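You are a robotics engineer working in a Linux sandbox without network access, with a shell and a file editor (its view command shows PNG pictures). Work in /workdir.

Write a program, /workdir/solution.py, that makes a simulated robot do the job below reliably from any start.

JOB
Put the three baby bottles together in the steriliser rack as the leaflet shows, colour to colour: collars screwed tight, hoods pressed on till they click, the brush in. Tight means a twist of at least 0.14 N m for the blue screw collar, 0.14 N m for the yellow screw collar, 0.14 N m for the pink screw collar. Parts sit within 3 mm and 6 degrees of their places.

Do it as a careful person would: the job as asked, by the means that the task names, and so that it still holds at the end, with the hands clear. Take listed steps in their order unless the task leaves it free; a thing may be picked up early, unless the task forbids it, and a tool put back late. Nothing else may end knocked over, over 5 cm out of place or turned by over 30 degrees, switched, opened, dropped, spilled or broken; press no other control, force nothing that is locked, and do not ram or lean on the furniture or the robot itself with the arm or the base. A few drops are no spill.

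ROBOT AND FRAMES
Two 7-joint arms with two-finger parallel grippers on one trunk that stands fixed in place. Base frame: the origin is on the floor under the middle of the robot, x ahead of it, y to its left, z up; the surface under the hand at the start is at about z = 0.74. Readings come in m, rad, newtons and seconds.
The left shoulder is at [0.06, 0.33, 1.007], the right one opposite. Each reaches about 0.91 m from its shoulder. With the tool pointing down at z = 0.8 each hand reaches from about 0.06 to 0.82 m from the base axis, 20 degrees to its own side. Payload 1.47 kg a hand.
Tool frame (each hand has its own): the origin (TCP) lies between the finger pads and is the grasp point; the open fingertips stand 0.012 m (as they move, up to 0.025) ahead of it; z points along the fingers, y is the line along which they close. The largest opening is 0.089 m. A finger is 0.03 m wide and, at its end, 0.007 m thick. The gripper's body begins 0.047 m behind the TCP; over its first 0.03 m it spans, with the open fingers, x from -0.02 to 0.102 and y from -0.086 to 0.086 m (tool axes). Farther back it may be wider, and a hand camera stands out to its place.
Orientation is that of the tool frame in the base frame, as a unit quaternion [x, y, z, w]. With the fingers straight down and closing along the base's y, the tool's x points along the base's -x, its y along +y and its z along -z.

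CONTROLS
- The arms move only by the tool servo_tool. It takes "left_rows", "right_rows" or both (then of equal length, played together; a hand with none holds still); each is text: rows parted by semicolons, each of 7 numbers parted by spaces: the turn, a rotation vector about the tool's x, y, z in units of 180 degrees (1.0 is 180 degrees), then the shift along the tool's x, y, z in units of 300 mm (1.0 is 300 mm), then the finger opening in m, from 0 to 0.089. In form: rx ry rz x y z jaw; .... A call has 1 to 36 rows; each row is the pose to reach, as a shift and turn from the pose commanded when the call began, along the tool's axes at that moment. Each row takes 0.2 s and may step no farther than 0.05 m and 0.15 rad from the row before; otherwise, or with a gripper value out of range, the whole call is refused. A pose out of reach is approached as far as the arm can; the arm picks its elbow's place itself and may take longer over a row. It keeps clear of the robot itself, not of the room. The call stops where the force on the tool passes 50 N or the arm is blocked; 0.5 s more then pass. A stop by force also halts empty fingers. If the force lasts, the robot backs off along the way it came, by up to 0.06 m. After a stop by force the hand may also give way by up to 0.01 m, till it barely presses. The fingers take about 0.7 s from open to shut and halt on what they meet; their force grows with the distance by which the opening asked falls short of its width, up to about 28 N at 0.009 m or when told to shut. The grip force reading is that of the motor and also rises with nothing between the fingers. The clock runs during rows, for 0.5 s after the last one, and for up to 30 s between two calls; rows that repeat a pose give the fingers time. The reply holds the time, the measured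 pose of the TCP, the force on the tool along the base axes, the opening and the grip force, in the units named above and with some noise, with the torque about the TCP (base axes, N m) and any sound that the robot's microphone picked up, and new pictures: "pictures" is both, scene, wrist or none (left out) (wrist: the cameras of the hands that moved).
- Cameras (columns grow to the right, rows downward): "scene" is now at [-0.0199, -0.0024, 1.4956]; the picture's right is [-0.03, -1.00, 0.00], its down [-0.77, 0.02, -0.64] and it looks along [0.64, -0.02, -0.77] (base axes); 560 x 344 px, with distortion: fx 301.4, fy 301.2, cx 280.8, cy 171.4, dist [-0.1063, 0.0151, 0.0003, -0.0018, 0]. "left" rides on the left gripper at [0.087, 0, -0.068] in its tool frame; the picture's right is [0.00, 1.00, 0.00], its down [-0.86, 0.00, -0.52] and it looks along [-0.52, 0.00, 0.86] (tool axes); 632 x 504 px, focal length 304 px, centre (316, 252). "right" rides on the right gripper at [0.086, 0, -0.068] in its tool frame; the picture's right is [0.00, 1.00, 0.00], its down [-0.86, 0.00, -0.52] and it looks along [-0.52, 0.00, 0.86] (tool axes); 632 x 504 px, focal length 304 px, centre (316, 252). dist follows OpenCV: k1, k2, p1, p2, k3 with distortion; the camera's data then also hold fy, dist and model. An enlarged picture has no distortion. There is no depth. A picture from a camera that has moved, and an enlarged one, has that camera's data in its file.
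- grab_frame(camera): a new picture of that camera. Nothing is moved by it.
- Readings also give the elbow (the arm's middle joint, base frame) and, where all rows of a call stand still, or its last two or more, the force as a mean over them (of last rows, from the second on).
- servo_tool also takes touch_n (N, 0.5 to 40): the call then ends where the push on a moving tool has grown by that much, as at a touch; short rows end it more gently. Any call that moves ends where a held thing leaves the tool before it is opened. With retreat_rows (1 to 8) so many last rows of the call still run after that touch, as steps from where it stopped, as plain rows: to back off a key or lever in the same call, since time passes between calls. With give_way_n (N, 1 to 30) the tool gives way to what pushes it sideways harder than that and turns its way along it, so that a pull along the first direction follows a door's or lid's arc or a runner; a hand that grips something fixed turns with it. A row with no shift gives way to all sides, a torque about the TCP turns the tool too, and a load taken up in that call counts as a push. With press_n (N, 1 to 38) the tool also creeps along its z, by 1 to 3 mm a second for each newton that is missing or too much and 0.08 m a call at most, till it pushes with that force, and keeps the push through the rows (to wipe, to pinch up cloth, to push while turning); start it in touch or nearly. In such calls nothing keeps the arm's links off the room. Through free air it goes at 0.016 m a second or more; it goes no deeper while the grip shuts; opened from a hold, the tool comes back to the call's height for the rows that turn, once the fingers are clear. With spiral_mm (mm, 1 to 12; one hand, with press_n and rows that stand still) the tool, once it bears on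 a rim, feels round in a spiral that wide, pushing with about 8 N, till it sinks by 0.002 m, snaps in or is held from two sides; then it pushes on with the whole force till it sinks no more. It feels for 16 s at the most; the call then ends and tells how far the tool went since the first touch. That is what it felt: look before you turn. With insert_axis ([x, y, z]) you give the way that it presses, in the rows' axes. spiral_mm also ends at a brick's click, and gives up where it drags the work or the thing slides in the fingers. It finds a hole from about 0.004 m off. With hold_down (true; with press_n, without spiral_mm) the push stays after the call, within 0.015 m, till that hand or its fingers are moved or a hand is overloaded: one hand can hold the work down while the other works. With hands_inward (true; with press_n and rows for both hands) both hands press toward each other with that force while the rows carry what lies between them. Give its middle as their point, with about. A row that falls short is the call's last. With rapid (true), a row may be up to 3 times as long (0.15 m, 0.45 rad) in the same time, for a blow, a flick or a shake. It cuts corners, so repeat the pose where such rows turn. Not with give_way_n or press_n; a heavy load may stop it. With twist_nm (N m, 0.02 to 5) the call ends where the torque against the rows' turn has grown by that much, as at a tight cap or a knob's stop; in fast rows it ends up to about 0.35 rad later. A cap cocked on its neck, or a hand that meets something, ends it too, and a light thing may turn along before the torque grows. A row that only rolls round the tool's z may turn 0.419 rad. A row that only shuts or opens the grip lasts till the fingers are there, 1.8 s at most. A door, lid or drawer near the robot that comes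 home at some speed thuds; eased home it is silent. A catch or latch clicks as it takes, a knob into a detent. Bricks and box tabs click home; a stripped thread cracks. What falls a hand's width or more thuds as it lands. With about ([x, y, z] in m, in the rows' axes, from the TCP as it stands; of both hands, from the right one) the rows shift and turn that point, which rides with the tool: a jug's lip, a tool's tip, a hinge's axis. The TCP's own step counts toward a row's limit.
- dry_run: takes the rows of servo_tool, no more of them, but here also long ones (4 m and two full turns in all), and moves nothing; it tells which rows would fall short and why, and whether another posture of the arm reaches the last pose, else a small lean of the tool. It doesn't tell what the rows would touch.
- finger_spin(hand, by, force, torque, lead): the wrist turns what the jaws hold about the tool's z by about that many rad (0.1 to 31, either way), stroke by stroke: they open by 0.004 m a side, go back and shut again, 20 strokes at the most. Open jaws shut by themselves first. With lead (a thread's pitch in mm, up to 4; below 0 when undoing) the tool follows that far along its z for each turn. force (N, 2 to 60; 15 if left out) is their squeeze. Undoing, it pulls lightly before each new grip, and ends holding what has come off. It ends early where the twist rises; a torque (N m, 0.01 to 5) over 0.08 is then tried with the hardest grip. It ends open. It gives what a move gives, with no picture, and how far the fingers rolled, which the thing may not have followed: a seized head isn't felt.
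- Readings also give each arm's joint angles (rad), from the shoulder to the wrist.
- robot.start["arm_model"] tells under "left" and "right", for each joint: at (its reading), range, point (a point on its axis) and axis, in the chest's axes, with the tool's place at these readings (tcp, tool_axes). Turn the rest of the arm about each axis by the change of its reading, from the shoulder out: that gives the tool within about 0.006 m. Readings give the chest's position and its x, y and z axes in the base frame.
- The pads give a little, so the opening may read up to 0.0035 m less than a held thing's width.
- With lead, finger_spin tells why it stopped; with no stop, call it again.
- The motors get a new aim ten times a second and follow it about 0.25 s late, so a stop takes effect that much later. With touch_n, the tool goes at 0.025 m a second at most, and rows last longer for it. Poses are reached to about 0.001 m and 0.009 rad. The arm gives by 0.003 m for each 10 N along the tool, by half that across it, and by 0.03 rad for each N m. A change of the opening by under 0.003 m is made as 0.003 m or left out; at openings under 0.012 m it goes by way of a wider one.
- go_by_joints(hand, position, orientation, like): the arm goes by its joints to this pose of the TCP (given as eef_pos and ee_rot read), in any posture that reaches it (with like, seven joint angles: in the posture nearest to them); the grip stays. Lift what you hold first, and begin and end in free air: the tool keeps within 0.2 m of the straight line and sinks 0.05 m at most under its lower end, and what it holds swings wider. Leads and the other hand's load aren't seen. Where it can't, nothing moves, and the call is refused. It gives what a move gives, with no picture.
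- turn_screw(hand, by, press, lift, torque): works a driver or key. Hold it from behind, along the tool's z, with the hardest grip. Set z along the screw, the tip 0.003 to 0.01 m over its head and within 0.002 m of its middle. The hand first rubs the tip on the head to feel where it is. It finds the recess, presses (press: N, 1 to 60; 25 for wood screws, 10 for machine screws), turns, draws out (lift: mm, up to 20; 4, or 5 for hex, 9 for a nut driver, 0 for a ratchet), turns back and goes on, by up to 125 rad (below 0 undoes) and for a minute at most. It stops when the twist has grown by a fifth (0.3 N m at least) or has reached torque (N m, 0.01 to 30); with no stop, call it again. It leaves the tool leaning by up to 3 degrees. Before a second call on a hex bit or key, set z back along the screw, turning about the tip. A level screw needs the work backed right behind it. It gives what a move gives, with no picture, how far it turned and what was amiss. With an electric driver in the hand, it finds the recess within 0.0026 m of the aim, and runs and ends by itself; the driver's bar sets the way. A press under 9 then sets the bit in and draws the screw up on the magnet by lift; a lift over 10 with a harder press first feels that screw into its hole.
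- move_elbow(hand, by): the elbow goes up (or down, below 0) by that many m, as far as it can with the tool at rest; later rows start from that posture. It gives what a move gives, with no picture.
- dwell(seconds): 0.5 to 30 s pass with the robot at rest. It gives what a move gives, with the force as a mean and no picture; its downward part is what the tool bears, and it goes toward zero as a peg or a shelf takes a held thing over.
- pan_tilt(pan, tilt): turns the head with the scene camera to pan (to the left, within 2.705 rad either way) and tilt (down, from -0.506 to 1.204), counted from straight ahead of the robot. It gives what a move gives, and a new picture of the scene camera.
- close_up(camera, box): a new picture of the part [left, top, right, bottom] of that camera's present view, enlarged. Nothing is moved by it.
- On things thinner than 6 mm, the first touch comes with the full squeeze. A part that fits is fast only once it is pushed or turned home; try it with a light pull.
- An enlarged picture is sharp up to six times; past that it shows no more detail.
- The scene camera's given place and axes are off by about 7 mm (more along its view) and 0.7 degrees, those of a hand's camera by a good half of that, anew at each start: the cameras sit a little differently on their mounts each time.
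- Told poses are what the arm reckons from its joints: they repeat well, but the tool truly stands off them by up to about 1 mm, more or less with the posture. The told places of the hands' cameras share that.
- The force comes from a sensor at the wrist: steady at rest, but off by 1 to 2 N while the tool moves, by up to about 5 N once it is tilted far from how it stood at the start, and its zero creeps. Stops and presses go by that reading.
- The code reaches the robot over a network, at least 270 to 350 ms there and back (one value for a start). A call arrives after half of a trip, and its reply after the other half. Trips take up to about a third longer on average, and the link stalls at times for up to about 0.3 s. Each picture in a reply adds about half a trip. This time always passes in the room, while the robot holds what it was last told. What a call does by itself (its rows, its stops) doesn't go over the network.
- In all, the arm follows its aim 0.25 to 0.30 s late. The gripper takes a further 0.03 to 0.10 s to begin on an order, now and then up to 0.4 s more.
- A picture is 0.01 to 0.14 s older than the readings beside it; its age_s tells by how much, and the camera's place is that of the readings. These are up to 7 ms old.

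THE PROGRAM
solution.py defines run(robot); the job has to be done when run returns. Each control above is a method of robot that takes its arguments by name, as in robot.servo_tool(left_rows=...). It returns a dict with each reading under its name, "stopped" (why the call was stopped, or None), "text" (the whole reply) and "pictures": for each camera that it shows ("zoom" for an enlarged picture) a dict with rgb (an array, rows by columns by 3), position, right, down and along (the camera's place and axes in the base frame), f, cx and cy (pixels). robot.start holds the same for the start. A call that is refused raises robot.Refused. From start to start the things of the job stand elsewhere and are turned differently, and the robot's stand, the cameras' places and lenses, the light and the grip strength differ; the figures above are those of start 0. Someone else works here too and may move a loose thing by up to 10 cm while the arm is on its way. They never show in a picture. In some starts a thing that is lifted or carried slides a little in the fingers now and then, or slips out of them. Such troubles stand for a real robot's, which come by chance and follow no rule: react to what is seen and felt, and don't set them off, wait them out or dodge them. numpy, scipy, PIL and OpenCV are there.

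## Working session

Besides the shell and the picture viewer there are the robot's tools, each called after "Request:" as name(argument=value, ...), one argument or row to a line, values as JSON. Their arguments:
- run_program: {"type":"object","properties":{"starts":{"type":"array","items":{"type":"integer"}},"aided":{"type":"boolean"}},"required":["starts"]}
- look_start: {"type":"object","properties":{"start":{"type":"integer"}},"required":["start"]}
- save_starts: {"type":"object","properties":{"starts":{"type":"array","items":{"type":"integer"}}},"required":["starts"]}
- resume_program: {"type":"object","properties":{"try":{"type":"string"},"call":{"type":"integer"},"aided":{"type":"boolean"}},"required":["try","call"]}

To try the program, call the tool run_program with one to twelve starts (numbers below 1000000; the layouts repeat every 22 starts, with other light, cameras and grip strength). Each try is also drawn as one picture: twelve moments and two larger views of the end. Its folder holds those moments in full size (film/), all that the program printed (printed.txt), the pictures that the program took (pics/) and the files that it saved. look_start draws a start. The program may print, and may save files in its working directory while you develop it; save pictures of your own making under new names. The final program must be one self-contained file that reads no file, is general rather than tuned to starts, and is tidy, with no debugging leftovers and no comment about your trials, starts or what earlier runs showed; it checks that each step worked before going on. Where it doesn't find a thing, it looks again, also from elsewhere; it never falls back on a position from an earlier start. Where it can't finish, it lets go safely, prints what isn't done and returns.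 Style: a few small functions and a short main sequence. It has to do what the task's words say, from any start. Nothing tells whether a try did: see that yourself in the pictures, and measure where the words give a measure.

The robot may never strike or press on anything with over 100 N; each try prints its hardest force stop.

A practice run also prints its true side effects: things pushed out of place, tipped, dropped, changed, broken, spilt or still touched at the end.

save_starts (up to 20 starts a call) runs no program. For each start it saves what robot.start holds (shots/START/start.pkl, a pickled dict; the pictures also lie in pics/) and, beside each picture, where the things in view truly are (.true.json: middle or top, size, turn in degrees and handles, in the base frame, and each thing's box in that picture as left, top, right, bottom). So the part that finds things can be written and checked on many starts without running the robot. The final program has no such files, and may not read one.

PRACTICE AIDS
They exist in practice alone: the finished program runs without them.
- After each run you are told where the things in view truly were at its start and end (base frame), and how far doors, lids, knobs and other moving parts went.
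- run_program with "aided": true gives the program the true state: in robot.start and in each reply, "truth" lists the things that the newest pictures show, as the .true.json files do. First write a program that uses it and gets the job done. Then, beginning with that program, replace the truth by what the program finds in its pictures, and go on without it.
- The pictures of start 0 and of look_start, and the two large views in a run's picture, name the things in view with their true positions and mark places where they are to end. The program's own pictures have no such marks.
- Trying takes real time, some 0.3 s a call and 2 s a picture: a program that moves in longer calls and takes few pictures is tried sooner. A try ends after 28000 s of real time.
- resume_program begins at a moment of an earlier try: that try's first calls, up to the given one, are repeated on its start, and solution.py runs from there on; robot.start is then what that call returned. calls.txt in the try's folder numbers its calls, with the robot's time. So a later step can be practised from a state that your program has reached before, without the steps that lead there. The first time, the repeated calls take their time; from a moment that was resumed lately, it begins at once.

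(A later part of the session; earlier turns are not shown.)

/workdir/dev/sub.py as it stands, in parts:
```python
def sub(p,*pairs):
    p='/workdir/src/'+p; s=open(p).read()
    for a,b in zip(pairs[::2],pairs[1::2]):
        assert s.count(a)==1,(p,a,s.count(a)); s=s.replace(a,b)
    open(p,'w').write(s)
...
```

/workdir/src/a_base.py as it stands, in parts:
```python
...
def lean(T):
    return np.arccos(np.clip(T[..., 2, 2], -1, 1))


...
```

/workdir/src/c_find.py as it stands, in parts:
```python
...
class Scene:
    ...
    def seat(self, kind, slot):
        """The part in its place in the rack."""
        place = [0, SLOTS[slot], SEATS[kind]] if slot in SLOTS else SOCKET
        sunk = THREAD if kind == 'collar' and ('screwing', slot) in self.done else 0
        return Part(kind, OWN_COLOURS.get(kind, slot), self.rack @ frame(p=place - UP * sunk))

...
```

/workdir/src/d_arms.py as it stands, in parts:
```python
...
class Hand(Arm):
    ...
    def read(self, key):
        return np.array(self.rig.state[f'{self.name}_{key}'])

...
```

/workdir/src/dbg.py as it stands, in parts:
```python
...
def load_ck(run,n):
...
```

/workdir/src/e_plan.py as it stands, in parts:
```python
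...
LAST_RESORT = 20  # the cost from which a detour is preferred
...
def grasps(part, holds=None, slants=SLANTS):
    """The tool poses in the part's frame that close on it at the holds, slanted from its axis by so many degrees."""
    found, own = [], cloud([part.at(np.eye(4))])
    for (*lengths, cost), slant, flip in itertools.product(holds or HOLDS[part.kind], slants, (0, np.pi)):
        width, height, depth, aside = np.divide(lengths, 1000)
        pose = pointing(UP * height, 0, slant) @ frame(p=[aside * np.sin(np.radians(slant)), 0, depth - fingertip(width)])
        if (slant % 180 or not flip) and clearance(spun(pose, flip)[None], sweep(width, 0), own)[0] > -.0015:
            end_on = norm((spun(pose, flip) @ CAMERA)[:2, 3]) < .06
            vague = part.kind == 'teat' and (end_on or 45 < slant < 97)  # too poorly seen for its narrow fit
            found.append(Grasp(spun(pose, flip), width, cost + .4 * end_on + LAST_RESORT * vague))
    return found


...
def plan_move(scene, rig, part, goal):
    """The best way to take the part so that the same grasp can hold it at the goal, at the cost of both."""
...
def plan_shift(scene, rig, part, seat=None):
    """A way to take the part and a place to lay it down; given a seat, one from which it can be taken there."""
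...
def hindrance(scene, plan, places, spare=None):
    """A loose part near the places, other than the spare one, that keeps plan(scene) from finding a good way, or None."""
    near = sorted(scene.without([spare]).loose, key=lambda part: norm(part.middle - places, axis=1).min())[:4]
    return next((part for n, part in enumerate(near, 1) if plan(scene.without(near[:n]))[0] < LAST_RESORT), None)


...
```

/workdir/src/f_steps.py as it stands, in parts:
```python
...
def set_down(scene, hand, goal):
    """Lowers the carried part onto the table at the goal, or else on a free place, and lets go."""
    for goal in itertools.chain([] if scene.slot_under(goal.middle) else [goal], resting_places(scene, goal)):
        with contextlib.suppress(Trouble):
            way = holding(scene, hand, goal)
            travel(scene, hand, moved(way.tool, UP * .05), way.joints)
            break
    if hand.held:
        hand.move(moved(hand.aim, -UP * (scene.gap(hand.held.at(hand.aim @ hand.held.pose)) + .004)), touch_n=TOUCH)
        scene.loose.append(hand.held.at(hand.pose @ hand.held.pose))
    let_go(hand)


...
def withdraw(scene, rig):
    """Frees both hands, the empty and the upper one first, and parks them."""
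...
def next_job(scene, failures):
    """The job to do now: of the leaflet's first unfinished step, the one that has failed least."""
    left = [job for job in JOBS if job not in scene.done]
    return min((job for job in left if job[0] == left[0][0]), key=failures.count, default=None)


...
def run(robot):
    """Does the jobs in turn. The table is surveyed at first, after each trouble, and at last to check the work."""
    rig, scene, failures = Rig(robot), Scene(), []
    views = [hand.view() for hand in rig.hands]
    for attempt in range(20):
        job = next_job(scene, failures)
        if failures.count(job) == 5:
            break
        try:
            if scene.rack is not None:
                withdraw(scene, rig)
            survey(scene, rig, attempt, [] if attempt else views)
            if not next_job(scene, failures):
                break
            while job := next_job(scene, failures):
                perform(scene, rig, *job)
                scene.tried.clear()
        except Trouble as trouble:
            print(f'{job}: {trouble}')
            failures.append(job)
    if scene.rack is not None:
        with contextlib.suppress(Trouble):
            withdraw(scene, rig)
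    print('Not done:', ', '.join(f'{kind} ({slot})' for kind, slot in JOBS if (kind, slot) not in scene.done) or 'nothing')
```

```bash
cd /workdir; cat dev/mock.py; cat src/dbg.py; cat src/spy.py; cat sm t3
```

```text
class Mock:
    Refused=KeyError
    def __init__(s,n):
        s.start=start(n); s.st=dict(s.start); s.rows=0; s.calls=0; s.turned=0
    def go_by_joints(s,hand,position,orientation,like):
        s.calls+=1; s.st=dict(s.st); s.st['text']=''; s.st['stopped']=None
        s.st[hand+'_eef_pos']=position; s.st[hand+'_ee_rot']=orientation; s.st[hand+'_joint angles']=like; return s.st
    def servo_tool(s,**k):
        s.calls+=1; s.st=dict(s.st); s.st['text']='heard: snap' if 'press_n' in k else ''; s.st['stopped']=None
        for h in RIG.hands:
            if h.name+'_rows' in k:
                R=np.array([r.split() for r in k[h.name+'_rows'].split(';')],float); s.rows+=len(R); assert len(R)<=36
                Ts=[np.eye(4)]+[frame(turn(r[:3]*np.pi),r[3:6]*.3) for r in R]
                for a,b in zip(Ts,Ts[1:]): assert close(a,b,.05,.15),'step'
                assert 0<=R[-1,6]<=.089
                T=h.pose@Ts[-1]; q,ok=h.approach(T[None],h.joints[None])
                if len(R)>12 and 'touch_n' not in k and 'press_n' not in k: q,ok=h.posture(T)[None],[True]
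                if not ok[0]: OUT.append(f'!UNREACHED {T[:3,3]} {np.round(q[0],1)}')
                s.st[h.name+'_eef_pos']=T[:3,3].tolist(); s.st[h.name+'_ee_rot']=Rotation.from_matrix(T[:3,:3]).as_quat().tolist(); s.st[h.name+'_joint angles']=q[0].tolist()
                s.st[h.name+'_grip_width']=R[-1,6] or h.span
        return s.st
_R=Rig.__init__
def _r(self,robot):
    global RIG; _R(self,robot); RIG=self
Rig.__init__=_r
class MV:
    def __init__(s,h): s.tool=h.pose; s.screens=[]; s.things=[]; s.eye=(h.pose@CAMERA)[:3,3]
    def among(s,*a): return s
Hand.view=lambda h:MV(h)
def track(*a): return .9,np.eye(4)
def agreement(*a): return .9
def inspect(*a): pass
def stroke(hand,angle):
    hand.grip(0); hand.move(threaded(hand.aim,angle)); return True
def upd(self,views):
    if self.rack is None: self.__dict__.update(MAKE(S).__dict__)
    return True
Scene.update=upd
MAKE=globals().get('MAKE',load_scene)
_f=feasible
def feasible(w,p):
    w=_f(w,p)
    if VERBOSE: OUT.append(f"{p.kind[:2]}{w.hand.name[0]}{w.grasp.width*1000:.0f}:{w.cost:.1f}/{180-np.degrees(lean(w.tool)):.0f}{'NEG' if w.joints[5]<0 else ''}")
    elif w.cost>3.5: OUT.append(f"{p.kind[:2]}:{w.cost:.1f}")
    return w
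_ps=plan_swings
def plan_swings(scene,hand,goal,posture):
    t=time.time(); poses,post=_ps(scene,hand,goal,posture); o=hand.other
    if not len(poses): OUT.append('!NOSWING'); return poses,post
    obs=np.vstack([surroundings(scene,scene.things()[1]),o.body(o.pose,o.joints,o.width)])
    spare=min(swing_room(scene,hand,*leg,obs) for leg in zip(post,post[1:])); SW.append((len(poses)-1,spare,time.time()-t,poses[0][2,3]-hand.aim[2,3],poses[-1][2,3]-goal[2,3]))
    if spare<.02: OUT.append(f'[spare {spare*1000:.0f} legs {len(poses)-1} z {poses[0][2,3]:.2f} {hand.name[0]} {hand.held.kind if hand.held else ""}]')
    return poses,post
VERBOSE=globals().get('VERBOSE')
for S in SS:
    OUT=[]; SW=[]; t0=time.time(); m=Mock(S); run(m); SW=np.array(SW)
    print(S,f'{time.time()-t0:.0f}s rows {m.rows} calls {m.calls} swings {len(SW)} legs {np.bincount(SW[:,0].astype(int))[1:]} t {SW[:,2].sum():.0f} lift {SW[:,3].max():.2f} {SW[:,4].max():.2f}',' '.join(OUT),flush=True)
import json,pickle,time
from PIL import Image
np.set_printoptions(precision=4, suppress=True, linewidth=200)
def start(s): return pickle.load(open(f'/workdir/shots/{s}/start.pkl','rb'))
def calib(st): return {h:(find_mount(st['pictures'][h],st[h+'_grip_width']),white_balance(st['pictures'][h]['rgb'])) for h in('left','right')}
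def load_log(run):
    st=start(run.split('start')[1]); C=calib(st); V={}
    for p in pickle.load(open(f'/workdir/runs/{run}/log.pkl','rb')):
        h=p['hand']; s=p['state']
        if h!='scene': V[p['name']]=View(p,s[h+'_eef_pos'],s[h+'_grip_width'],*C[h]); V[p['name']].state=s
    for h in C: V['s'+h[0]]=View(st['pictures'][h],st[h+'_eef_pos'],st[h+'_grip_width'],*C[h])
    return V
def truth(s):
    th={}
    for c in ('scene','left','right'):
        for t in json.load(open(f'/workdir/shots/{s%22}/pics/000_{c}.true.json'))['things']: th[(t['name'],tuple(t['centre']))]=t
    return list(th.values())
KIND={'bottle':'bottle','collar':'collar','hood':'hood','tube':'vent','teat':'teat','brush':'brush','rack':'rack'}
def kc(t):
    w=t['name'].split(); k=KIND.get(w[-1],'other')
    return k,(w[0] if k in('bottle','collar','hood') else 'orange' if k=='teat' else 'teal')
def draw(view,items,k=1,gamma=0.8,crop=None):
    im=(255*np.clip(view.rgb,0,1)**gamma).astype(np.uint8); im=cv2.resize(im,None,fx=k,fy=k,interpolation=cv2.INTER_CUBIC)
    for e in edges(items,[view],.002):
        for u,f,m in zip(view.pixel(e.points),e.found,e.miss): cv2.circle(im,tuple(((u*k-.5)*16).astype(int)),16,(255,255,255) if f and abs(m)<max(1/e.scale,.0007) else (255,0,0),-1,cv2.LINE_AA,4)
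    if crop:
        c=(view.pixel(items[0].middle)*k).astype(int); im=np.pad(im,((crop,crop),(crop,crop),(0,0))); c=np.clip(c,0,view.size*k); im=im[c[1]:c[1]+2*crop,c[0]:c[0]+2*crop]
    return im
def sheet(ims,cols,name='/workdir/v.png',scale=1):
    h=max(i.shape[0] for i in ims); w=max(i.shape[1] for i in ims); M=np.zeros((h*((len(ims)+cols-1)//cols),w*cols,3),np.uint8)
    for k,i in enumerate(ims): M[h*(k//cols):h*(k//cols)+i.shape[0],w*(k%cols):w*(k%cols)+i.shape[1]]=i
    if scale!=1: M=cv2.resize(M,None,fx=scale,fy=scale,interpolation=cv2.INTER_AREA)
    Image.fromarray(M).save(name)
SURVEYS=[0,1,2,3,5,10,12,13,15,18,19,21]
class FakeRobot:
    def __init__(s,n): s.start=start(n)
def load_scene(s):
    sc=Scene(); sc.board,sc.rack,sc.leaflet,L=pickle.load(open(f'/workdir/dev/scene{s}.pkl','rb')); sc.loose=[Part(*p) for p in L]; return sc
def wtxt(sc,w,part):
    r=room(sc,w.tool[None],sweep(w.grasp.width,GAP),surroundings(sc,sc.things(part)[1]))[0]
    return f"{np.degrees(np.pi-lean(w.tool)):.0f}/{r*1000:.0f}"
def upto(s,job):
    sc=load_scene(s); rig=Rig(FakeRobot(s))
    for h in rig.hands: h.rest[1,3]=np.clip(sc.board[1,3]+.41*h.side,-.52,.52)
    for h in rig.hands: rig.state[h.name+'_joint angles']=h.posture(h.rest)
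    for j in JOBS[:JOBS.index(job)]: sc.done.add(j)
    gone={k for k,_ in JOBS if all(j in sc.done for j in JOBS if j[0]==k)}
    sc.loose=[p for p in sc.loose if p.kind not in gone]; return sc,rig
def why(sc,hand,part,G,beside=None):
    own,rest=sc.things(part)
    if beside is None: beside=hand.other.body(hand.other.rest,hand.other.posture(hand.other.rest),WIDE)+[0,0,0,.04]
    obs=np.vstack([surroundings(sc,rest),beside])
    for g in G:
        tools=np.array([spun(part.pose,a)@g.pose for a in SPINS]); B=sweep(g.width,GAP)
        r=room(sc,tools,B,obs); gr=room(sc,tools,B,obs[:0]); o=clearance(tools,B,cloud(own)); q,ok=hand.solve(tools); ok=ok<np.inf; q2,ok2=hand.approach(np.array([hover(t) for t in tools]),q); ok2&=strain(q2)<np.inf; jump=np.abs(q2-q).max(1)>.8; ac=elbow_room(sc,hand,q,obs)>0; ac2=elbow_room(sc,hand,q2,obs)>0
        txt=''.join('_' if gr[i]<.001 else 'x' if r[i]<.001 else 'o' if o[i]<-.001 else 't' if np.pi-lean(tools[i])>TILT else 'r' if not ok[i] else 'h' if not ok2[i] else 'j' if jump[i] else 'a' if not ac[i] else 'A' if not ac2[i] else str(min(9,int(r[i]*1000))) for i in range(24))
        if set(txt)!={'_'}: print(hand.name[0],f'{g.width*1000:.0f} h{g.pose[2,3]*1000:.0f} {180-np.degrees(lean(g.pose)):4.0f} {"top" if g.pose[2,0]>=0 else "bot"}',txt)
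def load_view(f,screens=None,things=()):
    p,tcp,w,m,g,tr=pickle.load(open(f,'rb')); v=View({**p,'rgb':cv2.imdecode(p['rgb'],1)},tcp,w,m,g); v.truth=tr
    if screens: v.screens=screens
    v.things=[Part(*t) for t in things]
    return v
def load_fit(run,n):
    P,V,doubt,about,motion,score=pickle.load(open(f'/workdir/runs/{run}/v/fit{n:03d}.pkl','rb'))
    return [Part(*p) for p in P],[load_view(*v) for v in V],doubt,about,motion,score
def show_fits(run,ns,cols=4,scale=.6):
    ims=[]
    for n in ns:
        P,V,doubt,about,motion,score=load_fit(run,n); im=draw(V[-1],[p.at(motion@p.pose) for p in P])
        cv2.putText(im,f'{n} {P[0].name} {score:.2f}',(5,28),0,1,(0,0,0),4); cv2.putText(im,f'{n} {P[0].name} {score:.2f}',(5,28),0,1,(255,255,0),2); ims.append(im)
    sheet(ims,cols,scale=scale)
def load_ck(run,n):
    c=pickle.load(open(f'/workdir/runs/{run}/ck_{n:04d}.pkl','rb')); sc=Scene(); sc.board,sc.rack,sc.leaflet,sc.done,L=c['scene']; sc.loose=[Part(*p) for p in L]
    class R: start=c['start']
    rig=Rig(R); rig.state=dict(rig.state)
    for h,d in zip(rig.hands,c['hands']):
        h.rest[1,3]=np.clip(sc.board[1,3]+.41*h.side,-.52,.52); h.__dict__.update(d); rig.state[h.name+'_joint angles']=h.posture(h.aim)
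        rig.state[h.name+'_eef_pos']=h.aim[:3,3]; rig.state[h.name+'_ee_rot']=Rotation.from_matrix(h.aim[:3,:3]).as_quat()
    return sc,rig


# ================= development only
import glob, os, pickle, time, traceback
np.set_printoptions(precision=4, suppress=True, linewidth=200)
class Spy:
    def __init__(s, robot):
        s.r, s.n, s.start, s.Refused, s.last, s.truth = robot, 0, robot.start, robot.Refused, robot.start, {}
        s.log = open('trace.txt', 'w'); s.t0 = time.time()
    def __getattr__(s, name):
        def f(**k):
            try: r = getattr(s.r, name)(**k)
            except s.Refused as e:
                s.log.write(f"    REFUSED {name} { {a: np.round(b, 3).tolist() for a, b in k.items() if a in ('position', 'orientation', 'like')} } {str(e)[:400]}\n"); raise
            s.n += 1; s.last = r
            extra = ' | '.join(l for l in r['text'].split('\n') if 'joints allow' not in l and not l.startswith(('left_', 'right_', 'clock', 'chest', 'head', 'truth')))
            hs = [h for h in ('left', 'right') if h + '_rows' in k or k.get('hand') == h]
            a = {x: (v.count(';') + 1 if x.endswith('rows') else v) for x, v in k.items() if x not in ('position', 'orientation', 'like') and v != 'none'}
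            if 'like' in k and np.abs(np.subtract(k['like'], r[k['hand'] + '_joint angles'])).max() > .5: extra += f" OFFPOSTURE like={np.round(k['like'], 2).tolist()}"
            s.log.write(f"#{s.n} t={r['clock']} real={time.time()-s.t0:.0f} {name[:5]} {a} " + ' '.join(f"p={r[h+'_eef_pos']} F={r[h+'_ft_force']} M={r[h+'_moment']} w={r[h+'_grip_width']} g={r[h+'_finger_force']} q={np.round(r[h+'_joint angles'],2).tolist()}" for h in hs) + f" {extra[:260]}\n"); s.log.flush()
            return r
        return f
SPY = None; RESUME = None; FITS = 0; STOP = globals().get('STOP')
def say(*a):
    SPY.log.write('    ' + ' '.join(map(str, a)) + '\n'); SPY.log.flush()
_View = View.__init__
def _view(self, picture, tcp, width, mount, gains):
    _View(self, picture, tcp, width, mount, gains)
    os.makedirs('v', exist_ok=True); self.file = os.path.abspath(f"v/{SPY.n:04d}_{int(abs(tcp[1])*1e4)}.pkl")
    self.truth = SPY.last.get('truth')
    pickle.dump(({**picture, 'rgb': cv2.imencode('.png', picture['rgb'])[1]}, tcp, width, mount, gains, self.truth), open(self.file, 'wb'))
View.__init__ = _view
KINDS = {'bottle': 'bottle', 'collar': 'collar', 'hood': 'hood', 'tube': 'vent', 'teat': 'teat', 'brush': 'brush'}
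def versus(part, truth):
    T = [t for t in truth or [] if KINDS.get(t['name'].split()[-1]) == part.kind]
    if not T: return ''
    t = min(T, key=lambda t: norm(part.middle - t['centre']))
    return f"err={np.round((part.middle - t['centre'])*1000,1)} tilt {np.degrees(lean(part.pose)):.1f}/{t.get('tilt')}"
_track = track
def track(parts, views, doubt, about=None):
    global FITS
    score, motion = _track(parts, views, doubt, about); FITS += 1; p = parts[len(parts) // 2]; q = p.at(motion @ p.pose)
    pickle.dump(([tuple(x) for x in parts], [(v.file, v.screens, [tuple(t) for t in v.things]) for v in views], doubt, about, motion, score), open(f'v/fit{FITS:03d}.pkl', 'wb'))
    SPY.log.write(f"      fit{FITS} {'held ' if about is not None else ''}{p.name} n={len(views)} was={agreement(parts, views):.2f} score={score:.2f} d={np.round((q.middle-p.middle)*1000,1)} rot={np.degrees(norm(np.cross(p.pose[:3,2],q.pose[:3,2]))):.1f} {versus(q, views[-1].truth) if views else ''}\n")
    return score, motion
_Rig = Rig.__init__
def _rig(self, robot):
    if RESUME is None: return _Rig(self, robot)
    class R: start = RESUME['start']
    _Rig(self, R); self.robot, self.state = robot, robot.start
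    for h, d in zip(self.hands, RESUME['hands']): h.__dict__.update(d)
Rig.__init__ = _rig
_survey = survey; _perform = perform; _run = run; _withdraw = withdraw
def survey(scene, rig, attempt, *a):
    global RESUME
    if attempt > globals().get('MOST', 99) and len(scene.done) < len(JOBS): raise SystemExit
    if RESUME is not None and not RESUME.get('used'):
        RESUME['used'] = True; scene.board, scene.rack, scene.leaflet, scene.done, L = RESUME['scene']; scene.loose = [Part(*p) for p in L]
        for hand in rig.hands: hand.rest[1, 3] = np.clip(scene.board[1, 3] + .41 * hand.side, -.52, .52)
        return
    _survey(scene, rig, attempt, *a)
    say(f'survey #{SPY.n} rack', scene.rack[:3, 3], len(scene.loose), 'loose;', len(scene.done), 'done')
    for p in scene.loose: SPY.log.write(f'      {p.name} {p.middle} tilt {np.degrees(lean(p.pose)):.0f}\n')
def perform(scene, rig, kind, slot):
    pickle.dump(dict(start=RESUME['start'] if RESUME else SPY.start, n=SPY.n, clock=rig.state['clock'], pos=rig.state['left_eef_pos'] + rig.state['right_eef_pos'],
                     scene=(scene.board, scene.rack, scene.leaflet, set(scene.done), [tuple(p) for p in scene.loose]),
                     hands=[dict(aim=h.aim, jaw=h.jaw, span=h.span, engaged=h.engaged) for h in rig.hands]), open(f'ck_{SPY.n:04d}.pkl', 'wb'))
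    if STOP and kind == STOP: raise SystemExit
    say(f"== {kind} {slot} #{SPY.n} t={rig.state['clock']} real={time.time()-SPY.t0:.0f}")
    try: _perform(scene, rig, kind, slot)
    except Trouble as t:
        SPY.log.write(f'    TROUBLE {t}\n' + ''.join(traceback.format_tb(t.__traceback__)[-3:])); raise
_feasible = feasible
def feasible(way, part):
    w = _feasible(way, part)
    SPY.log.write(f'      way {w.hand.name} cost={w.cost:.1f} w={w.grasp.width:.3f} slant={180-np.degrees(lean(w.grasp.pose)):.0f} tilt={180-np.degrees(lean(w.tool)):.0f} p={w.tool[:3,3]} q={np.round(w.joints,2)}\n')
    return w
def run(robot):
    global SPY, RESUME
    SPY = Spy(robot)
    if robot.start['clock'] > 1:
        s = robot.start
        for f in sorted(glob.glob('/workdir/runs/*/ck_*.pkl'), key=os.path.getmtime)[::-1]:
            c = pickle.load(open(f, 'rb'))
            if abs(c['clock'] - s['clock']) < .5 and np.abs(np.subtract(c['pos'], s['left_eef_pos'] + s['right_eef_pos'])).max() < .002: RESUME = c; break
        SPY.n = RESUME['n']; print('resumed', f)
        s['pictures'] = {**RESUME['start']['pictures'], **(s.get('pictures') or {})}
    try: _run(SPY)
    except SystemExit: pass
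    print(f'real {time.time()-SPY.t0:.0f} s, sim {SPY.last["clock"]} s')
#!/bin/bash
# sm RUNPREFIX : summary of the tries of a run
for d in runs/$1*; do echo "--- $d refused $(grep -c REFUSED $d/trace.txt) offposture $(grep -c OFFPOSTURE $d/trace.txt) OOR $(grep -c 'out of reach' $d/trace.txt)"; awk '/^#/{n=$1} /TROUBLE/{print n, $0}' $d/trace.txt | tr -s ' '; grep -v "^==\|^survey\|^('" $d/printed.txt | tail -3; done
#!/bin/bash
# t3 run from to [width]: compact trace with fits (first of each group of held fits), no joints
awk -v a=$2 -v b=$3 '/^#/{n=substr($1,2)+0} n>=a&&n<=b' runs/$1/trace.txt | grep "^#\|fit[0-9]\|way [lr]\|TROUBLE\|==\|survey\|REFUSED" | grep -v "left_rows.*right_rows" | sed -E "s/ M=\[[^]]*\]//g; s/ g=[0-9.]+//g; s/ t=[0-9.]+ real=[0-9]+//; s/ +/ /g; s/, /,/g; s/'//g; s/servo //; s/(l|r)[a-z]*_rows: /\1/; s/pictures: wrist/pic/; s/touch_n: /T/; s/the force on the tool changed.*/TOUCH/; s/ \((left|right) hand\)//; s/ q=\[[^]]*\]//; s/hand: //; s/(REFUSED).*/\1/" | awk '/fit[0-9]+ held/{n++; if(n%4!=1) next} 1' | cut -c1-${4:-140}
```

```bash
cd /workdir; ls dev; ls runs | tail -50; df -h /workdir | tail -1; nproc
```

```text
ba.py
base.py
calib.py
dbg.py
e1.py
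e2.py
e3.py
e4.py
e5.py
e6.py
e_swing.py
e_swing2.py
e_swing3.py
e_swing4.py
e_swing5.py
fingfit.py
first.py
graze.py
kin.py
lineup.pkl
lineup.py
lineup2.py
lineup_out.pkl
mock.py
mont.py
owntop.py
owntop2.py
py
resid.py
scene0.pkl
scene1.pkl
scene10.pkl
scene12.pkl
scene13.pkl
scene15.pkl
scene18.pkl
scene19.pkl
scene2.pkl
scene21.pkl
scene3.pkl
scene5.pkl
squash.py
sub.py
surveys.py
t_drop.py
t_plan.py
t_refused.py
t_seated.py
t_survey.py
vents.py
vis.py
037_start19
038_start7
039_start7
040_start7
041_start7
042_start22
042_start35
042_start37
042_start41
043_start19
044_start12
044_start18
044_start35
044_start41
045_start12
045_start23
045_start24
045_start25
045_start26
045_start27
045_start30
045_start32
046_start28
046_start29
046_start31
046_start33
046_start34
046_start36
046_start38
046_start39
046_start40
046_start42
046_start43
046_start44
047_start45
047_start46
047_start50
047_start53
047_start54
047_start55
047_start56
047_start57
047_start58
047_start60
047_start62
047_start66
048_start58
049_start58
050_start58
051_start57
/dev/vda        252G   11G   71G  14% /
2
```

```bash
cd /workdir; for d in runs/04[567]*; do s=${d##*start}; echo -n "$d L$((s%22)): "; awk '/^    == /{k=$2; if(k=="teat") printf " |"} k=="teat"&&/way [lr]/{printf " %s %s %s", $3,$4,$5} k=="teat"&&/TROUBLE/{printf " TROUBLE"}' $d/trace.txt | sed 's/cost=//g; s/w=0.0/w/g; s/slant=/s/g'; echo; done
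```

```text
runs/045_start12 L12:  | 0.0 w30 s0 | 0.1 w30 s15 | 3.5 w30 s100
runs/045_start23 L1:  | 0.0 w30 s3 | 0.9 w30 s47 | 3.7 w30 s100
runs/045_start24 L2:  | 0.0 w30 s0 | 0.1 w30 s15 | 0.4 w30 s31
runs/045_start25 L3:  | TROUBLE | 0.1 w30 s0 | 0.0 w30 s1 | 0.2 w30 s17
runs/045_start26 L4:  | TROUBLE | 0.2 w30 s19 | 0.0 w30 s4 | 0.0 w30 s0
runs/045_start27 L5:  | 0.2 w30 s8 | 0.6 w30 s30 | 0.0 w30 s0
runs/045_start30 L8:  | 0.0 w30 s0 | 0.1 w30 s15 | 0.1 w30 s0
runs/045_start32 L10:  | 0.1 w30 s0 | 0.1 w30 s15 | TROUBLE | 0.1 w30 s0
runs/046_start28 L6:  | 0.0 w30 s0 | 0.2 w30 s21 | 0.5 w30 s32
runs/046_start29 L7:  | 0.0 w30 s0 | 0.1 w30 s0 | 0.1 w30 s0
runs/046_start31 L9:  | 0.0 w30 s0 | 0.1 w30 s0 | 0.1 w30 s0
runs/046_start33 L11:  | 0.0 w30 s0 | 0.1 w30 s15 | 0.4 w30 s32
runs/046_start34 L12:  | 0.0 w30 s0 | TROUBLE | 1.3 w30 s58 TROUBLE | 0.1 w30 s18 | 3.6 w30 s101
runs/046_start36 L14:  | 0.1 w30 s10 | 0.1 w30 s15 | 1.1 w30 s56 TROUBLE | 0.1 w30 s15
runs/046_start38 L16:  | 0.1 w30 s0 | 0.2 w30 s15 | TROUBLE | 0.8 w30 s45
runs/046_start39 L17:  | 0.1 w30 s0 | 0.1 w30 s13 | 0.2 w30 s0
runs/046_start40 L18:  | 0.1 w30 s0 | 0.1 w30 s0 | 0.1 w30 s0
runs/046_start42 L20:  | 0.1 w30 s0 | 0.1 w30 s11 | 0.9 w30 s46
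runs/046_start43 L21:  | 0.0 w30 s0 | 0.3 w30 s17 | 0.0 w30 s0
runs/046_start44 L0: 
runs/047_start45 L1:  | 0.0 w30 s0 | 0.9 w30 s46 TROUBLE 2.1 w30 s46 | 1.2 w30 s45 | 3.5 w30 s99
runs/047_start46 L2:  | 0.0 w30 s1 | 0.1 w30 s15 | 0.5 w30 s32
runs/047_start50 L6:  | 0.0 w30 s0 | 0.2 w30 s20 | 0.5 w30 s32
runs/047_start53 L9:  | 0.0 w30 s0 | 0.1 w30 s0 | 0.1 w30 s5
runs/047_start54 L10:  | 0.1 w30 s0 | 0.1 w30 s15 | 0.4 w30 s31
runs/047_start55 L11:  | TROUBLE | 0.0 w30 s0 | 0.4 w30 s31 | 0.1 w30 s15
runs/047_start56 L12:  | 0.0 w30 s0 | 0.1 w30 s15 | 3.6 w30 s101
runs/047_start57 L13:  | 0.0 w30 s0 | 0.2 w30 s0 | 1.1 w30 s54 TROUBLE | 1.4 w30 s105 0.6 w30 s106 TROUBLE | 3.3 w30 s99
runs/047_start58 L14:  | 0.1 w30 s14 | 0.1 w30 s0 | 1.0 w30 s52 TROUBLE | 0.9 w30 s105 1.3 w30 s108 TROUBLE | 3.2 w30 s99
runs/047_start60 L16:  | 0.1 w30 s0 | 0.1 w30 s0 | TROUBLE | 0.8 w30 s45
runs/047_start62 L18:  | 0.1 w30 s0 | 0.1 w30 s0 | 0.1 w30 s0
runs/047_start66 L0:  | 0.0 w30 s0 | 0.1 w30 s0 | 0.0 w30 s0
```

```bash
cd /workdir; src/py <<'E'
exec(open('/workdir/dev/sub.py').read())
sub('e_plan',"vague = part.kind == 'teat' and (end_on or 45 < slant < 97)  # too poorly seen for its narrow fit",
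 "askance = slant > 45 and not (slant > 90 and lean(part.pose) > 1)\n            vague = part.kind == 'teat' and (end_on or askance or width < .02)  # too poorly seen or held for its narrow fit")
E
grep -n "vague" src/e_plan.py; cat dev/sub.py; for r in 047_start58 047_start57 046_start34 046_start36; do grep "== teat\|== collar yellow" runs/$r/trace.txt | tr -s ' ' | tr '\n' ';'; echo; done
```

```text
55:            vague = part.kind == 'teat' and (end_on or 45 < slant < 97)  # too poorly seen for its narrow fit
56:            found.append(Grasp(spun(pose, flip), width, cost + .4 * end_on + LAST_RESORT * vague))
def sub(p,*pairs):
    p='/workdir/src/'+p; s=open(p).read()
    for a,b in zip(pairs[::2],pairs[1::2]):
        assert s.count(a)==1,(p,a,s.count(a)); s=s.replace(a,b)
    open(p,'w').write(s)
def swap(p,first,last,new):
    """replace from the text first up to (not including) the text last"""
    p='/workdir/src/'+p; s=open(p).read(); assert s.count(first)==1,(first,s.count(first)); a=s.index(first); b=s.index(last,a+1) if last else len(s)
    open(p,'w').write(s[:a]+new+s[b:])
 == teat yellow #135 t=408.1 real=554; == teat pink #150 t=452.2 real=617; == teat blue #165 t=493.1 real=675; == teat blue #186 t=552.2 real=763; == teat blue #206 t=617.7 real=849; == collar yellow #222 t=665.2 real=897;
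 == teat yellow #150 t=476.5 real=642; == teat pink #164 t=516.4 real=699; == teat blue #178 t=556.0 real=754; == teat blue #199 t=615.9 real=848; == teat blue #219 t=683.0 real=951; == collar yellow #235 t=733.0 real=994;
 == teat yellow #113 t=368.3 real=624; == teat pink #127 t=409.4 real=689; == teat blue #141 t=448.7 real=762; == teat pink #162 t=517.4 real=865; == teat blue #177 t=574.1 real=939; == collar yellow #193 t=612.5 real=975;
 == teat yellow #110 t=356.4 real=499; == teat pink #125 t=401.1 real=580; == teat blue #140 t=441.7 real=635; == teat blue #194 t=642.3 real=993; == collar yellow #208 t=678.9 real=1040;Traceback (most recent call last):
  File "/tmp/run_12046.py", line 1600, in <module>
    sub('e_plan',"vague = part.kind == 'teat' and (end_on or 45 < slant < 97)  # too poorly seen for its narrow fit",
    ~~~^^^^^^^^^^^^^^^^^^^^^^^^^^^^^^^^^^^^^^^^^^^^^^^^^^^^^^^^^^^^^^^^^^^^^^^^^^^^^^^^^^^^^^^^^^^^^^^^^^^^^^^^^^^^^^
     "askance = slant > 45 and not (slant > 90 and lean(part.pose) > 1)\n            vague = part.kind == 'teat' and (end_on or askance or width < .02)  # too poorly seen or held for its narrow fit")
     ^^^^^^^^^^^^^^^^^^^^^^^^^^^^^^^^^^^^^^^^^^^^^^^^^^^^^^^^^^^^^^^^^^^^^^^^^^^^^^^^^^^^^^^^^^^^^^^^^^^^^^^^^^^^^^^^^^^^^^^^^^^^^^^^^^^^^^^^^^^^^^^^^^^^^^^^^^^^^^^^^^^^^^^^^^^^^^^^^^^^^^^^^^^^^^^^^^
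  File "<string>", line 2, in sub
FileNotFoundError: [Errno 2] No such file or directory: '/workdir/src/e_plan'
```

```bash
cd /workdir; src/py <<'E'
exec(open('/workdir/dev/sub.py').read())
sub('e_plan.py',"vague = part.kind == 'teat' and (end_on or 45 < slant < 97)  # too poorly seen for its narrow fit",
 "askance = slant > 45 and not (slant > 90 and lean(part.pose) > 1)\n            vague = part.kind == 'teat' and (end_on or askance or width < .02)  # too poorly seen or held for its narrow fit")
E
src/py <<'E'
for run,n in (('047_start58',165),('047_start57',178),('046_start34',141),('046_start36',140),('047_start45',None),('047_start56',None)):
    import glob
    if n is None:
        n=[int(l.split('#')[1].split()[0]) for l in open(f'/workdir/runs/{run}/trace.txt') if '== teat' in l][-1]
    sc,rig=load_ck(run,n)
    job=next_job(sc,[]); seat=sc.seat(*job)
    for p in sc.loose:
        if p.kind=='teat':
            t=time.time(); w=plan_move(sc,rig,p,seat)
            print(run,job,p.middle,f'lean {np.degrees(lean(p.pose)):.0f} cost {w.cost:.1f}', w.hand and (w.hand.name,w.grasp.width,180-np.degrees(lean(w.grasp.pose)),180-np.degrees(lean(w.tool))),f'{time.time()-t:.1f}s')
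            if w.cost>=LAST_RESORT:
                t=time.time(); o=hindrance(sc,lambda scene: plan_move(scene, rig, p, seat), [p.middle, seat.middle], p); print('  hindrance',o and (o.name,o.middle),f'{time.time()-t:.1f}s')
                t=time.time(); w,g=plan_shift(sc,rig,p,seat); print('  shift',w.cost,w.hand and (w.hand.name,w.grasp.width,180-np.degrees(lean(w.grasp.pose)),180-np.degrees(lean(w.tool))),g and (g.middle,lean(g.pose)),f'{time.time()-t:.1f}s')
E
```

```text
047_start58 ('teat', 'blue') [0.7931 0.4881 0.7661] lean 29 cost 42.7 ('left', np.float64(0.03), np.float64(59.999999999999986), np.float64(32.18817789275556)) 1.2s
  hindrance None 4.0s
  shift 43.70374360670487 ('left', np.float64(0.03), np.float64(45.0), np.float64(15.594404290349075)) (array([0.638, 0.472, 0.773]), np.float64(0.0)) 3.4s
047_start57 ('teat', 'blue') [0.7906 0.3763 0.7679] lean 37 cost 42.5 ('left', np.float64(0.03), np.float64(59.999999999999986), np.float64(31.971148163420196)) 1.1s
  hindrance None 4.2s
  shift 43.46261410605014 ('left', np.float64(0.03), np.float64(45.0), np.float64(12.890768980145651)) (array([0.636, 0.324, 0.773]), np.float64(0.0)) 3.3s
046_start34 ('teat', 'pink') [0.599  0.3946 0.7534] lean 110 cost 4.7 ('left', np.float64(0.03), np.float64(96.99999999999999), np.float64(12.50534915896526)) 0.6s
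046_start34 ('teat', 'pink') [0.7841 0.0409 0.7728] lean 18 cost 44.0 ('left', np.float64(0.03), np.float64(59.999999999999986), np.float64(42.44905469199489)) 1.3s
  hindrance None 4.8s
  shift 44.69679697596854 ('left', np.float64(0.011), np.float64(45.0), np.float64(28.33888582226166)) (array([0.638, 0.274, 0.773]), np.float64(0.0)) 4.3s
046_start36 ('teat', 'blue') [0.7937 0.4883 0.7685] lean 29 cost 42.4 ('left', np.float64(0.03), np.float64(59.999999999999986), np.float64(36.899899634830916)) 1.1s
  hindrance None 3.8s
  shift 43.45151805613397 ('left', np.float64(0.03), np.float64(45.0), np.float64(16.170107138687797)) (array([0.638, 0.472, 0.773]), np.float64(0.0)) 3.3s
047_start45 ('teat', 'pink') [0.4139 0.3314 0.7533] lean 110 cost 5.7 ('left', np.float64(0.03), np.float64(96.99999999999999), np.float64(12.559681695248457)) 0.8s
047_start56 ('teat', 'blue') [0.5991 0.3953 0.7542] lean 110 cost 4.4 ('left', np.float64(0.03), np.float64(96.99999999999999), np.float64(12.946793092646402)) 0.6s
```

```bash
cd /workdir; src/build dev "MOST=8" "STOP='collar'"
```

```text
1612 lines
```

Request:
resume_program(
  try="047_start58",
  call=165,
  aided=true,
)

```text
start 58: the program ran to its end; ended at 606 s after 35 calls; force stops 0; side effects: none; picture: runs/052_start58/film.png
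truly, at the start (base frame, m): blue baby bottle middle [0.721, -0.022, 0.808], turned -168.0 degrees; vent tube middle [0.608, 0.419, 0.766], turned 98.0 degrees; rubber teat middle [0.794, 0.489, 0.767], turned -91.0 degrees; yellow baby bottle middle [0.684, 0.519, 0.808], turned 34.0 degrees; vent tube middle [0.562, 0.567, 0.777], turned 59.0 degrees; rubber teat middle [0.439, 0.22, 0.767], turned 156.0 degrees; pink baby bottle middle [0.746, -0.226, 0.808], turned 136.0 degrees; vent tube middle [0.453, 0.306, 0.777], turned 79.0 degrees; rubber teat middle [0.748, 0.207, 0.773], turned -175.0 degrees; teat brush middle [0.74, -0.116, 0.808], turned -40.0 degrees; blue screw collar middle [0.446, -0.044, 0.763], turned 43.0 degrees; blue bottle hood middle [0.478, 0.42, 0.773], turned -7.0 degrees; yellow screw collar middle [0.577, -0.198, 0.766], turned -35.0 degrees; yellow bottle hood middle [0.623, -0.122, 0.773], turned 90.0 degrees; pink screw collar middle [0.581, -0.041, 0.766], turned 30.0 degrees; pink bottle hood middle [0.72, 0.403, 0.773], turned -101.0 degrees
truly, at the end (base frame, m): blue baby bottle middle [0.543, 0.248, 0.816], turned -150.0 degrees; vent tube middle [0.543, 0.248, 0.851], turned -35.0 degrees; rubber teat middle [0.543, 0.247, 0.897], turned 166.0 degrees; yellow baby bottle middle [0.543, 0.154, 0.816], turned -11.0 degrees; vent tube middle [0.543, 0.153, 0.851], turned -10.0 degrees; rubber teat middle [0.544, 0.153, 0.897], turned 94.0 degrees; pink baby bottle middle [0.543, 0.058, 0.816], turned 160.0 degrees; vent tube middle [0.543, 0.058, 0.851], turned 20.0 degrees; rubber teat middle [0.544, 0.058, 0.897], turned -164.0 degrees; teat brush middle [0.605, 0.106, 0.816], turned -1.0 degrees; blue screw collar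 middle [0.446, -0.044, 0.763], turned 43.0 degrees; blue bottle hood middle [0.478, 0.42, 0.773], turned -7.0 degrees; yellow screw collar middle [0.577, -0.198, 0.766], turned -35.0 degrees; yellow bottle hood middle [0.623, -0.122, 0.773], turned 90.0 degrees; pink screw collar middle [0.581, -0.041, 0.766], turned 30.0 degrees; pink bottle hood middle [0.72, 0.403, 0.773], turned -101.0 degrees
resumed /workdir/runs/050_start58/ck_0165.pkl
('teat', 'blue'): the teat had to be moved first
real 101 s, sim 605.5 s
```

Request:
resume_program(
  try="047_start57",
  call=178,
  aided=true,
)

```text
start 57: the program ran to its end; ended at 666 s after 34 calls; force stops 0; side effects: none; picture: runs/053_start57/film.png
truly, at the start (base frame, m): blue baby bottle middle [0.681, -0.145, 0.808], turned -167.0 degrees; vent tube middle [0.727, 0.208, 0.766], turned 25.0 degrees; rubber teat middle [0.791, 0.376, 0.768], turned -178.0 degrees; yellow baby bottle middle [0.705, 0.129, 0.808], turned -87.0 degrees; vent tube middle [0.633, 0.176, 0.766], turned 92.0 degrees; rubber teat middle [0.577, 0.233, 0.773], turned -161.0 degrees; pink baby bottle middle [0.861, -0.3, 0.768], turned -90.0 degrees; vent tube middle [0.504, 0.237, 0.766], turned 90.0 degrees; rubber teat middle [0.675, 0.36, 0.773], turned 134.0 degrees; teat brush middle [0.756, -0.203, 0.808], turned -5.0 degrees; blue screw collar middle [0.446, -0.09, 0.763], turned 59.0 degrees; blue bottle hood middle [0.442, -0.001, 0.769], turned 154.0 degrees; yellow screw collar middle [0.579, -0.212, 0.766], turned 154.0 degrees; yellow bottle hood middle [0.488, -0.251, 0.773], turned -149.0 degrees; pink screw collar middle [0.674, 0.06, 0.766], turned -89.0 degrees; pink bottle hood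 middle [0.542, 0.374, 0.773], turned -62.0 degrees
truly, at the end (base frame, m): blue baby bottle middle [0.543, 0.1, 0.816], turned -141.0 degrees; vent tube middle [0.543, 0.004, 0.851], turned -29.0 degrees; rubber teat middle [0.543, 0.099, 0.897], turned -126.0 degrees; yellow baby bottle middle [0.542, 0.005, 0.816], turned -109.0 degrees; vent tube middle [0.543, -0.09, 0.851], turned 105.0 degrees; rubber teat middle [0.542, 0.003, 0.897], turned 150.0 degrees; pink baby bottle middle [0.543, -0.09, 0.816], turned 24.0 degrees; vent tube middle [0.543, 0.099, 0.851], turned 178.0 degrees; rubber teat middle [0.544, -0.091, 0.897], turned 114.0 degrees; teat brush middle [0.604, -0.042, 0.816], turned 16.0 degrees; blue screw collar middle [0.446, -0.09, 0.763], turned 59.0 degrees; blue bottle hood middle [0.442, -0.001, 0.769], turned 154.0 degrees; yellow screw collar middle [0.579, -0.212, 0.766], turned 154.0 degrees; yellow bottle hood middle [0.488, -0.251, 0.773], turned -149.0 degrees; pink screw collar middle [0.674, 0.06, 0.766], turned -89.0 degrees; pink bottle hood middle [0.542, 0.374, 0.773], turned -62.0 degrees
resumed /workdir/runs/051_start57/ck_0178.pkl
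('teat', 'blue'): the teat had to be moved first
real 104 s, sim 665.5 s
```

Request:
resume_program(
  try="046_start34",
  call=141,
  aided=true,
)

```text
start 34: the program ran to its end; ended at 608 s after 51 calls; force stops 0; side effects: none; picture: runs/054_start34/film.png
truly, at the start (base frame, m): blue baby bottle middle [0.658, -0.278, 0.808], turned -125.0 degrees; vent tube middle [0.462, 0.312, 0.766], turned 172.0 degrees; rubber teat middle [0.606, 0.263, 0.773], turned -84.0 degrees; yellow baby bottle middle [0.704, -0.017, 0.808], turned 179.0 degrees; vent tube middle [0.471, 0.155, 0.766], turned -6.0 degrees; rubber teat middle [0.753, 0.052, 0.773], turned 13.0 degrees; pink baby bottle middle [0.736, -0.431, 0.808], turned -49.0 degrees; vent tube middle [0.749, 0.314, 0.766], turned -162.0 degrees; rubber teat middle [0.6, 0.396, 0.752], turned 177.0 degrees; teat brush middle [0.675, -0.204, 0.808], turned 165.0 degrees; blue screw collar middle [0.622, -0.391, 0.766], turned -101.0 degrees; blue bottle hood middle [0.586, 0.166, 0.773], turned -85.0 degrees; yellow screw collar middle [0.444, -0.228, 0.762], turned 168.0 degrees; yellow bottle hood middle [0.466, -0.441, 0.77], turned -106.0 degrees; pink screw collar middle [0.45, -0.311, 0.764], turned 142.0 degrees; pink bottle hood middle [0.739, 0.187, 0.773], turned -151.0 degrees
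truly, at the end (base frame, m): blue baby bottle middle [0.544, 0.048, 0.816], turned -93.0 degrees; vent tube middle [0.545, 0.048, 0.851], turned 143.0 degrees; rubber teat middle [0.545, -0.047, 0.897], turned -110.0 degrees; yellow baby bottle middle [0.544, -0.047, 0.816], turned 161.0 degrees; vent tube middle [0.542, -0.142, 0.851], turned 14.0 degrees; rubber teat middle [0.545, 0.048, 0.897], turned 88.0 degrees; pink baby bottle middle [0.543, -0.142, 0.816], turned -6.0 degrees; vent tube middle [0.544, -0.047, 0.851], turned 122.0 degrees; rubber teat middle [0.542, -0.142, 0.897], turned 94.0 degrees; teat brush middle [0.605, -0.094, 0.816], turned 174.0 degrees; blue screw collar middle [0.622, -0.391, 0.766], turned -101.0 degrees; blue bottle hood middle [0.586, 0.166, 0.773], turned -85.0 degrees; yellow screw collar middle [0.444, -0.228, 0.762], turned 168.0 degrees; yellow bottle hood middle [0.466, -0.441, 0.77], turned -107.0 degrees; pink screw collar middle [0.45, -0.311, 0.764], turned 142.0 degrees; pink bottle hood middle [0.739, 0.187, 0.773], turned -151.0 degrees
resumed /workdir/runs/046_start34/ck_0141.pkl
('teat', 'blue'): the teat had to be moved first
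real 153 s, sim 607.2 s
```

```bash
cd /workdir; src/py <<'E'
exec(open('/workdir/dev/sub.py').read())
sub('f_steps.py',"        except Trouble as trouble:\n","        except (Trouble, robot.Refused) as trouble:\n",
 "        with contextlib.suppress(Trouble):\n            withdraw(scene, rig)\n    print(","        with contextlib.suppress(Trouble, robot.Refused):\n            withdraw(scene, rig)\n    print(")
E
src/build dev "MOST=8"
```

```text
1611 lines
```

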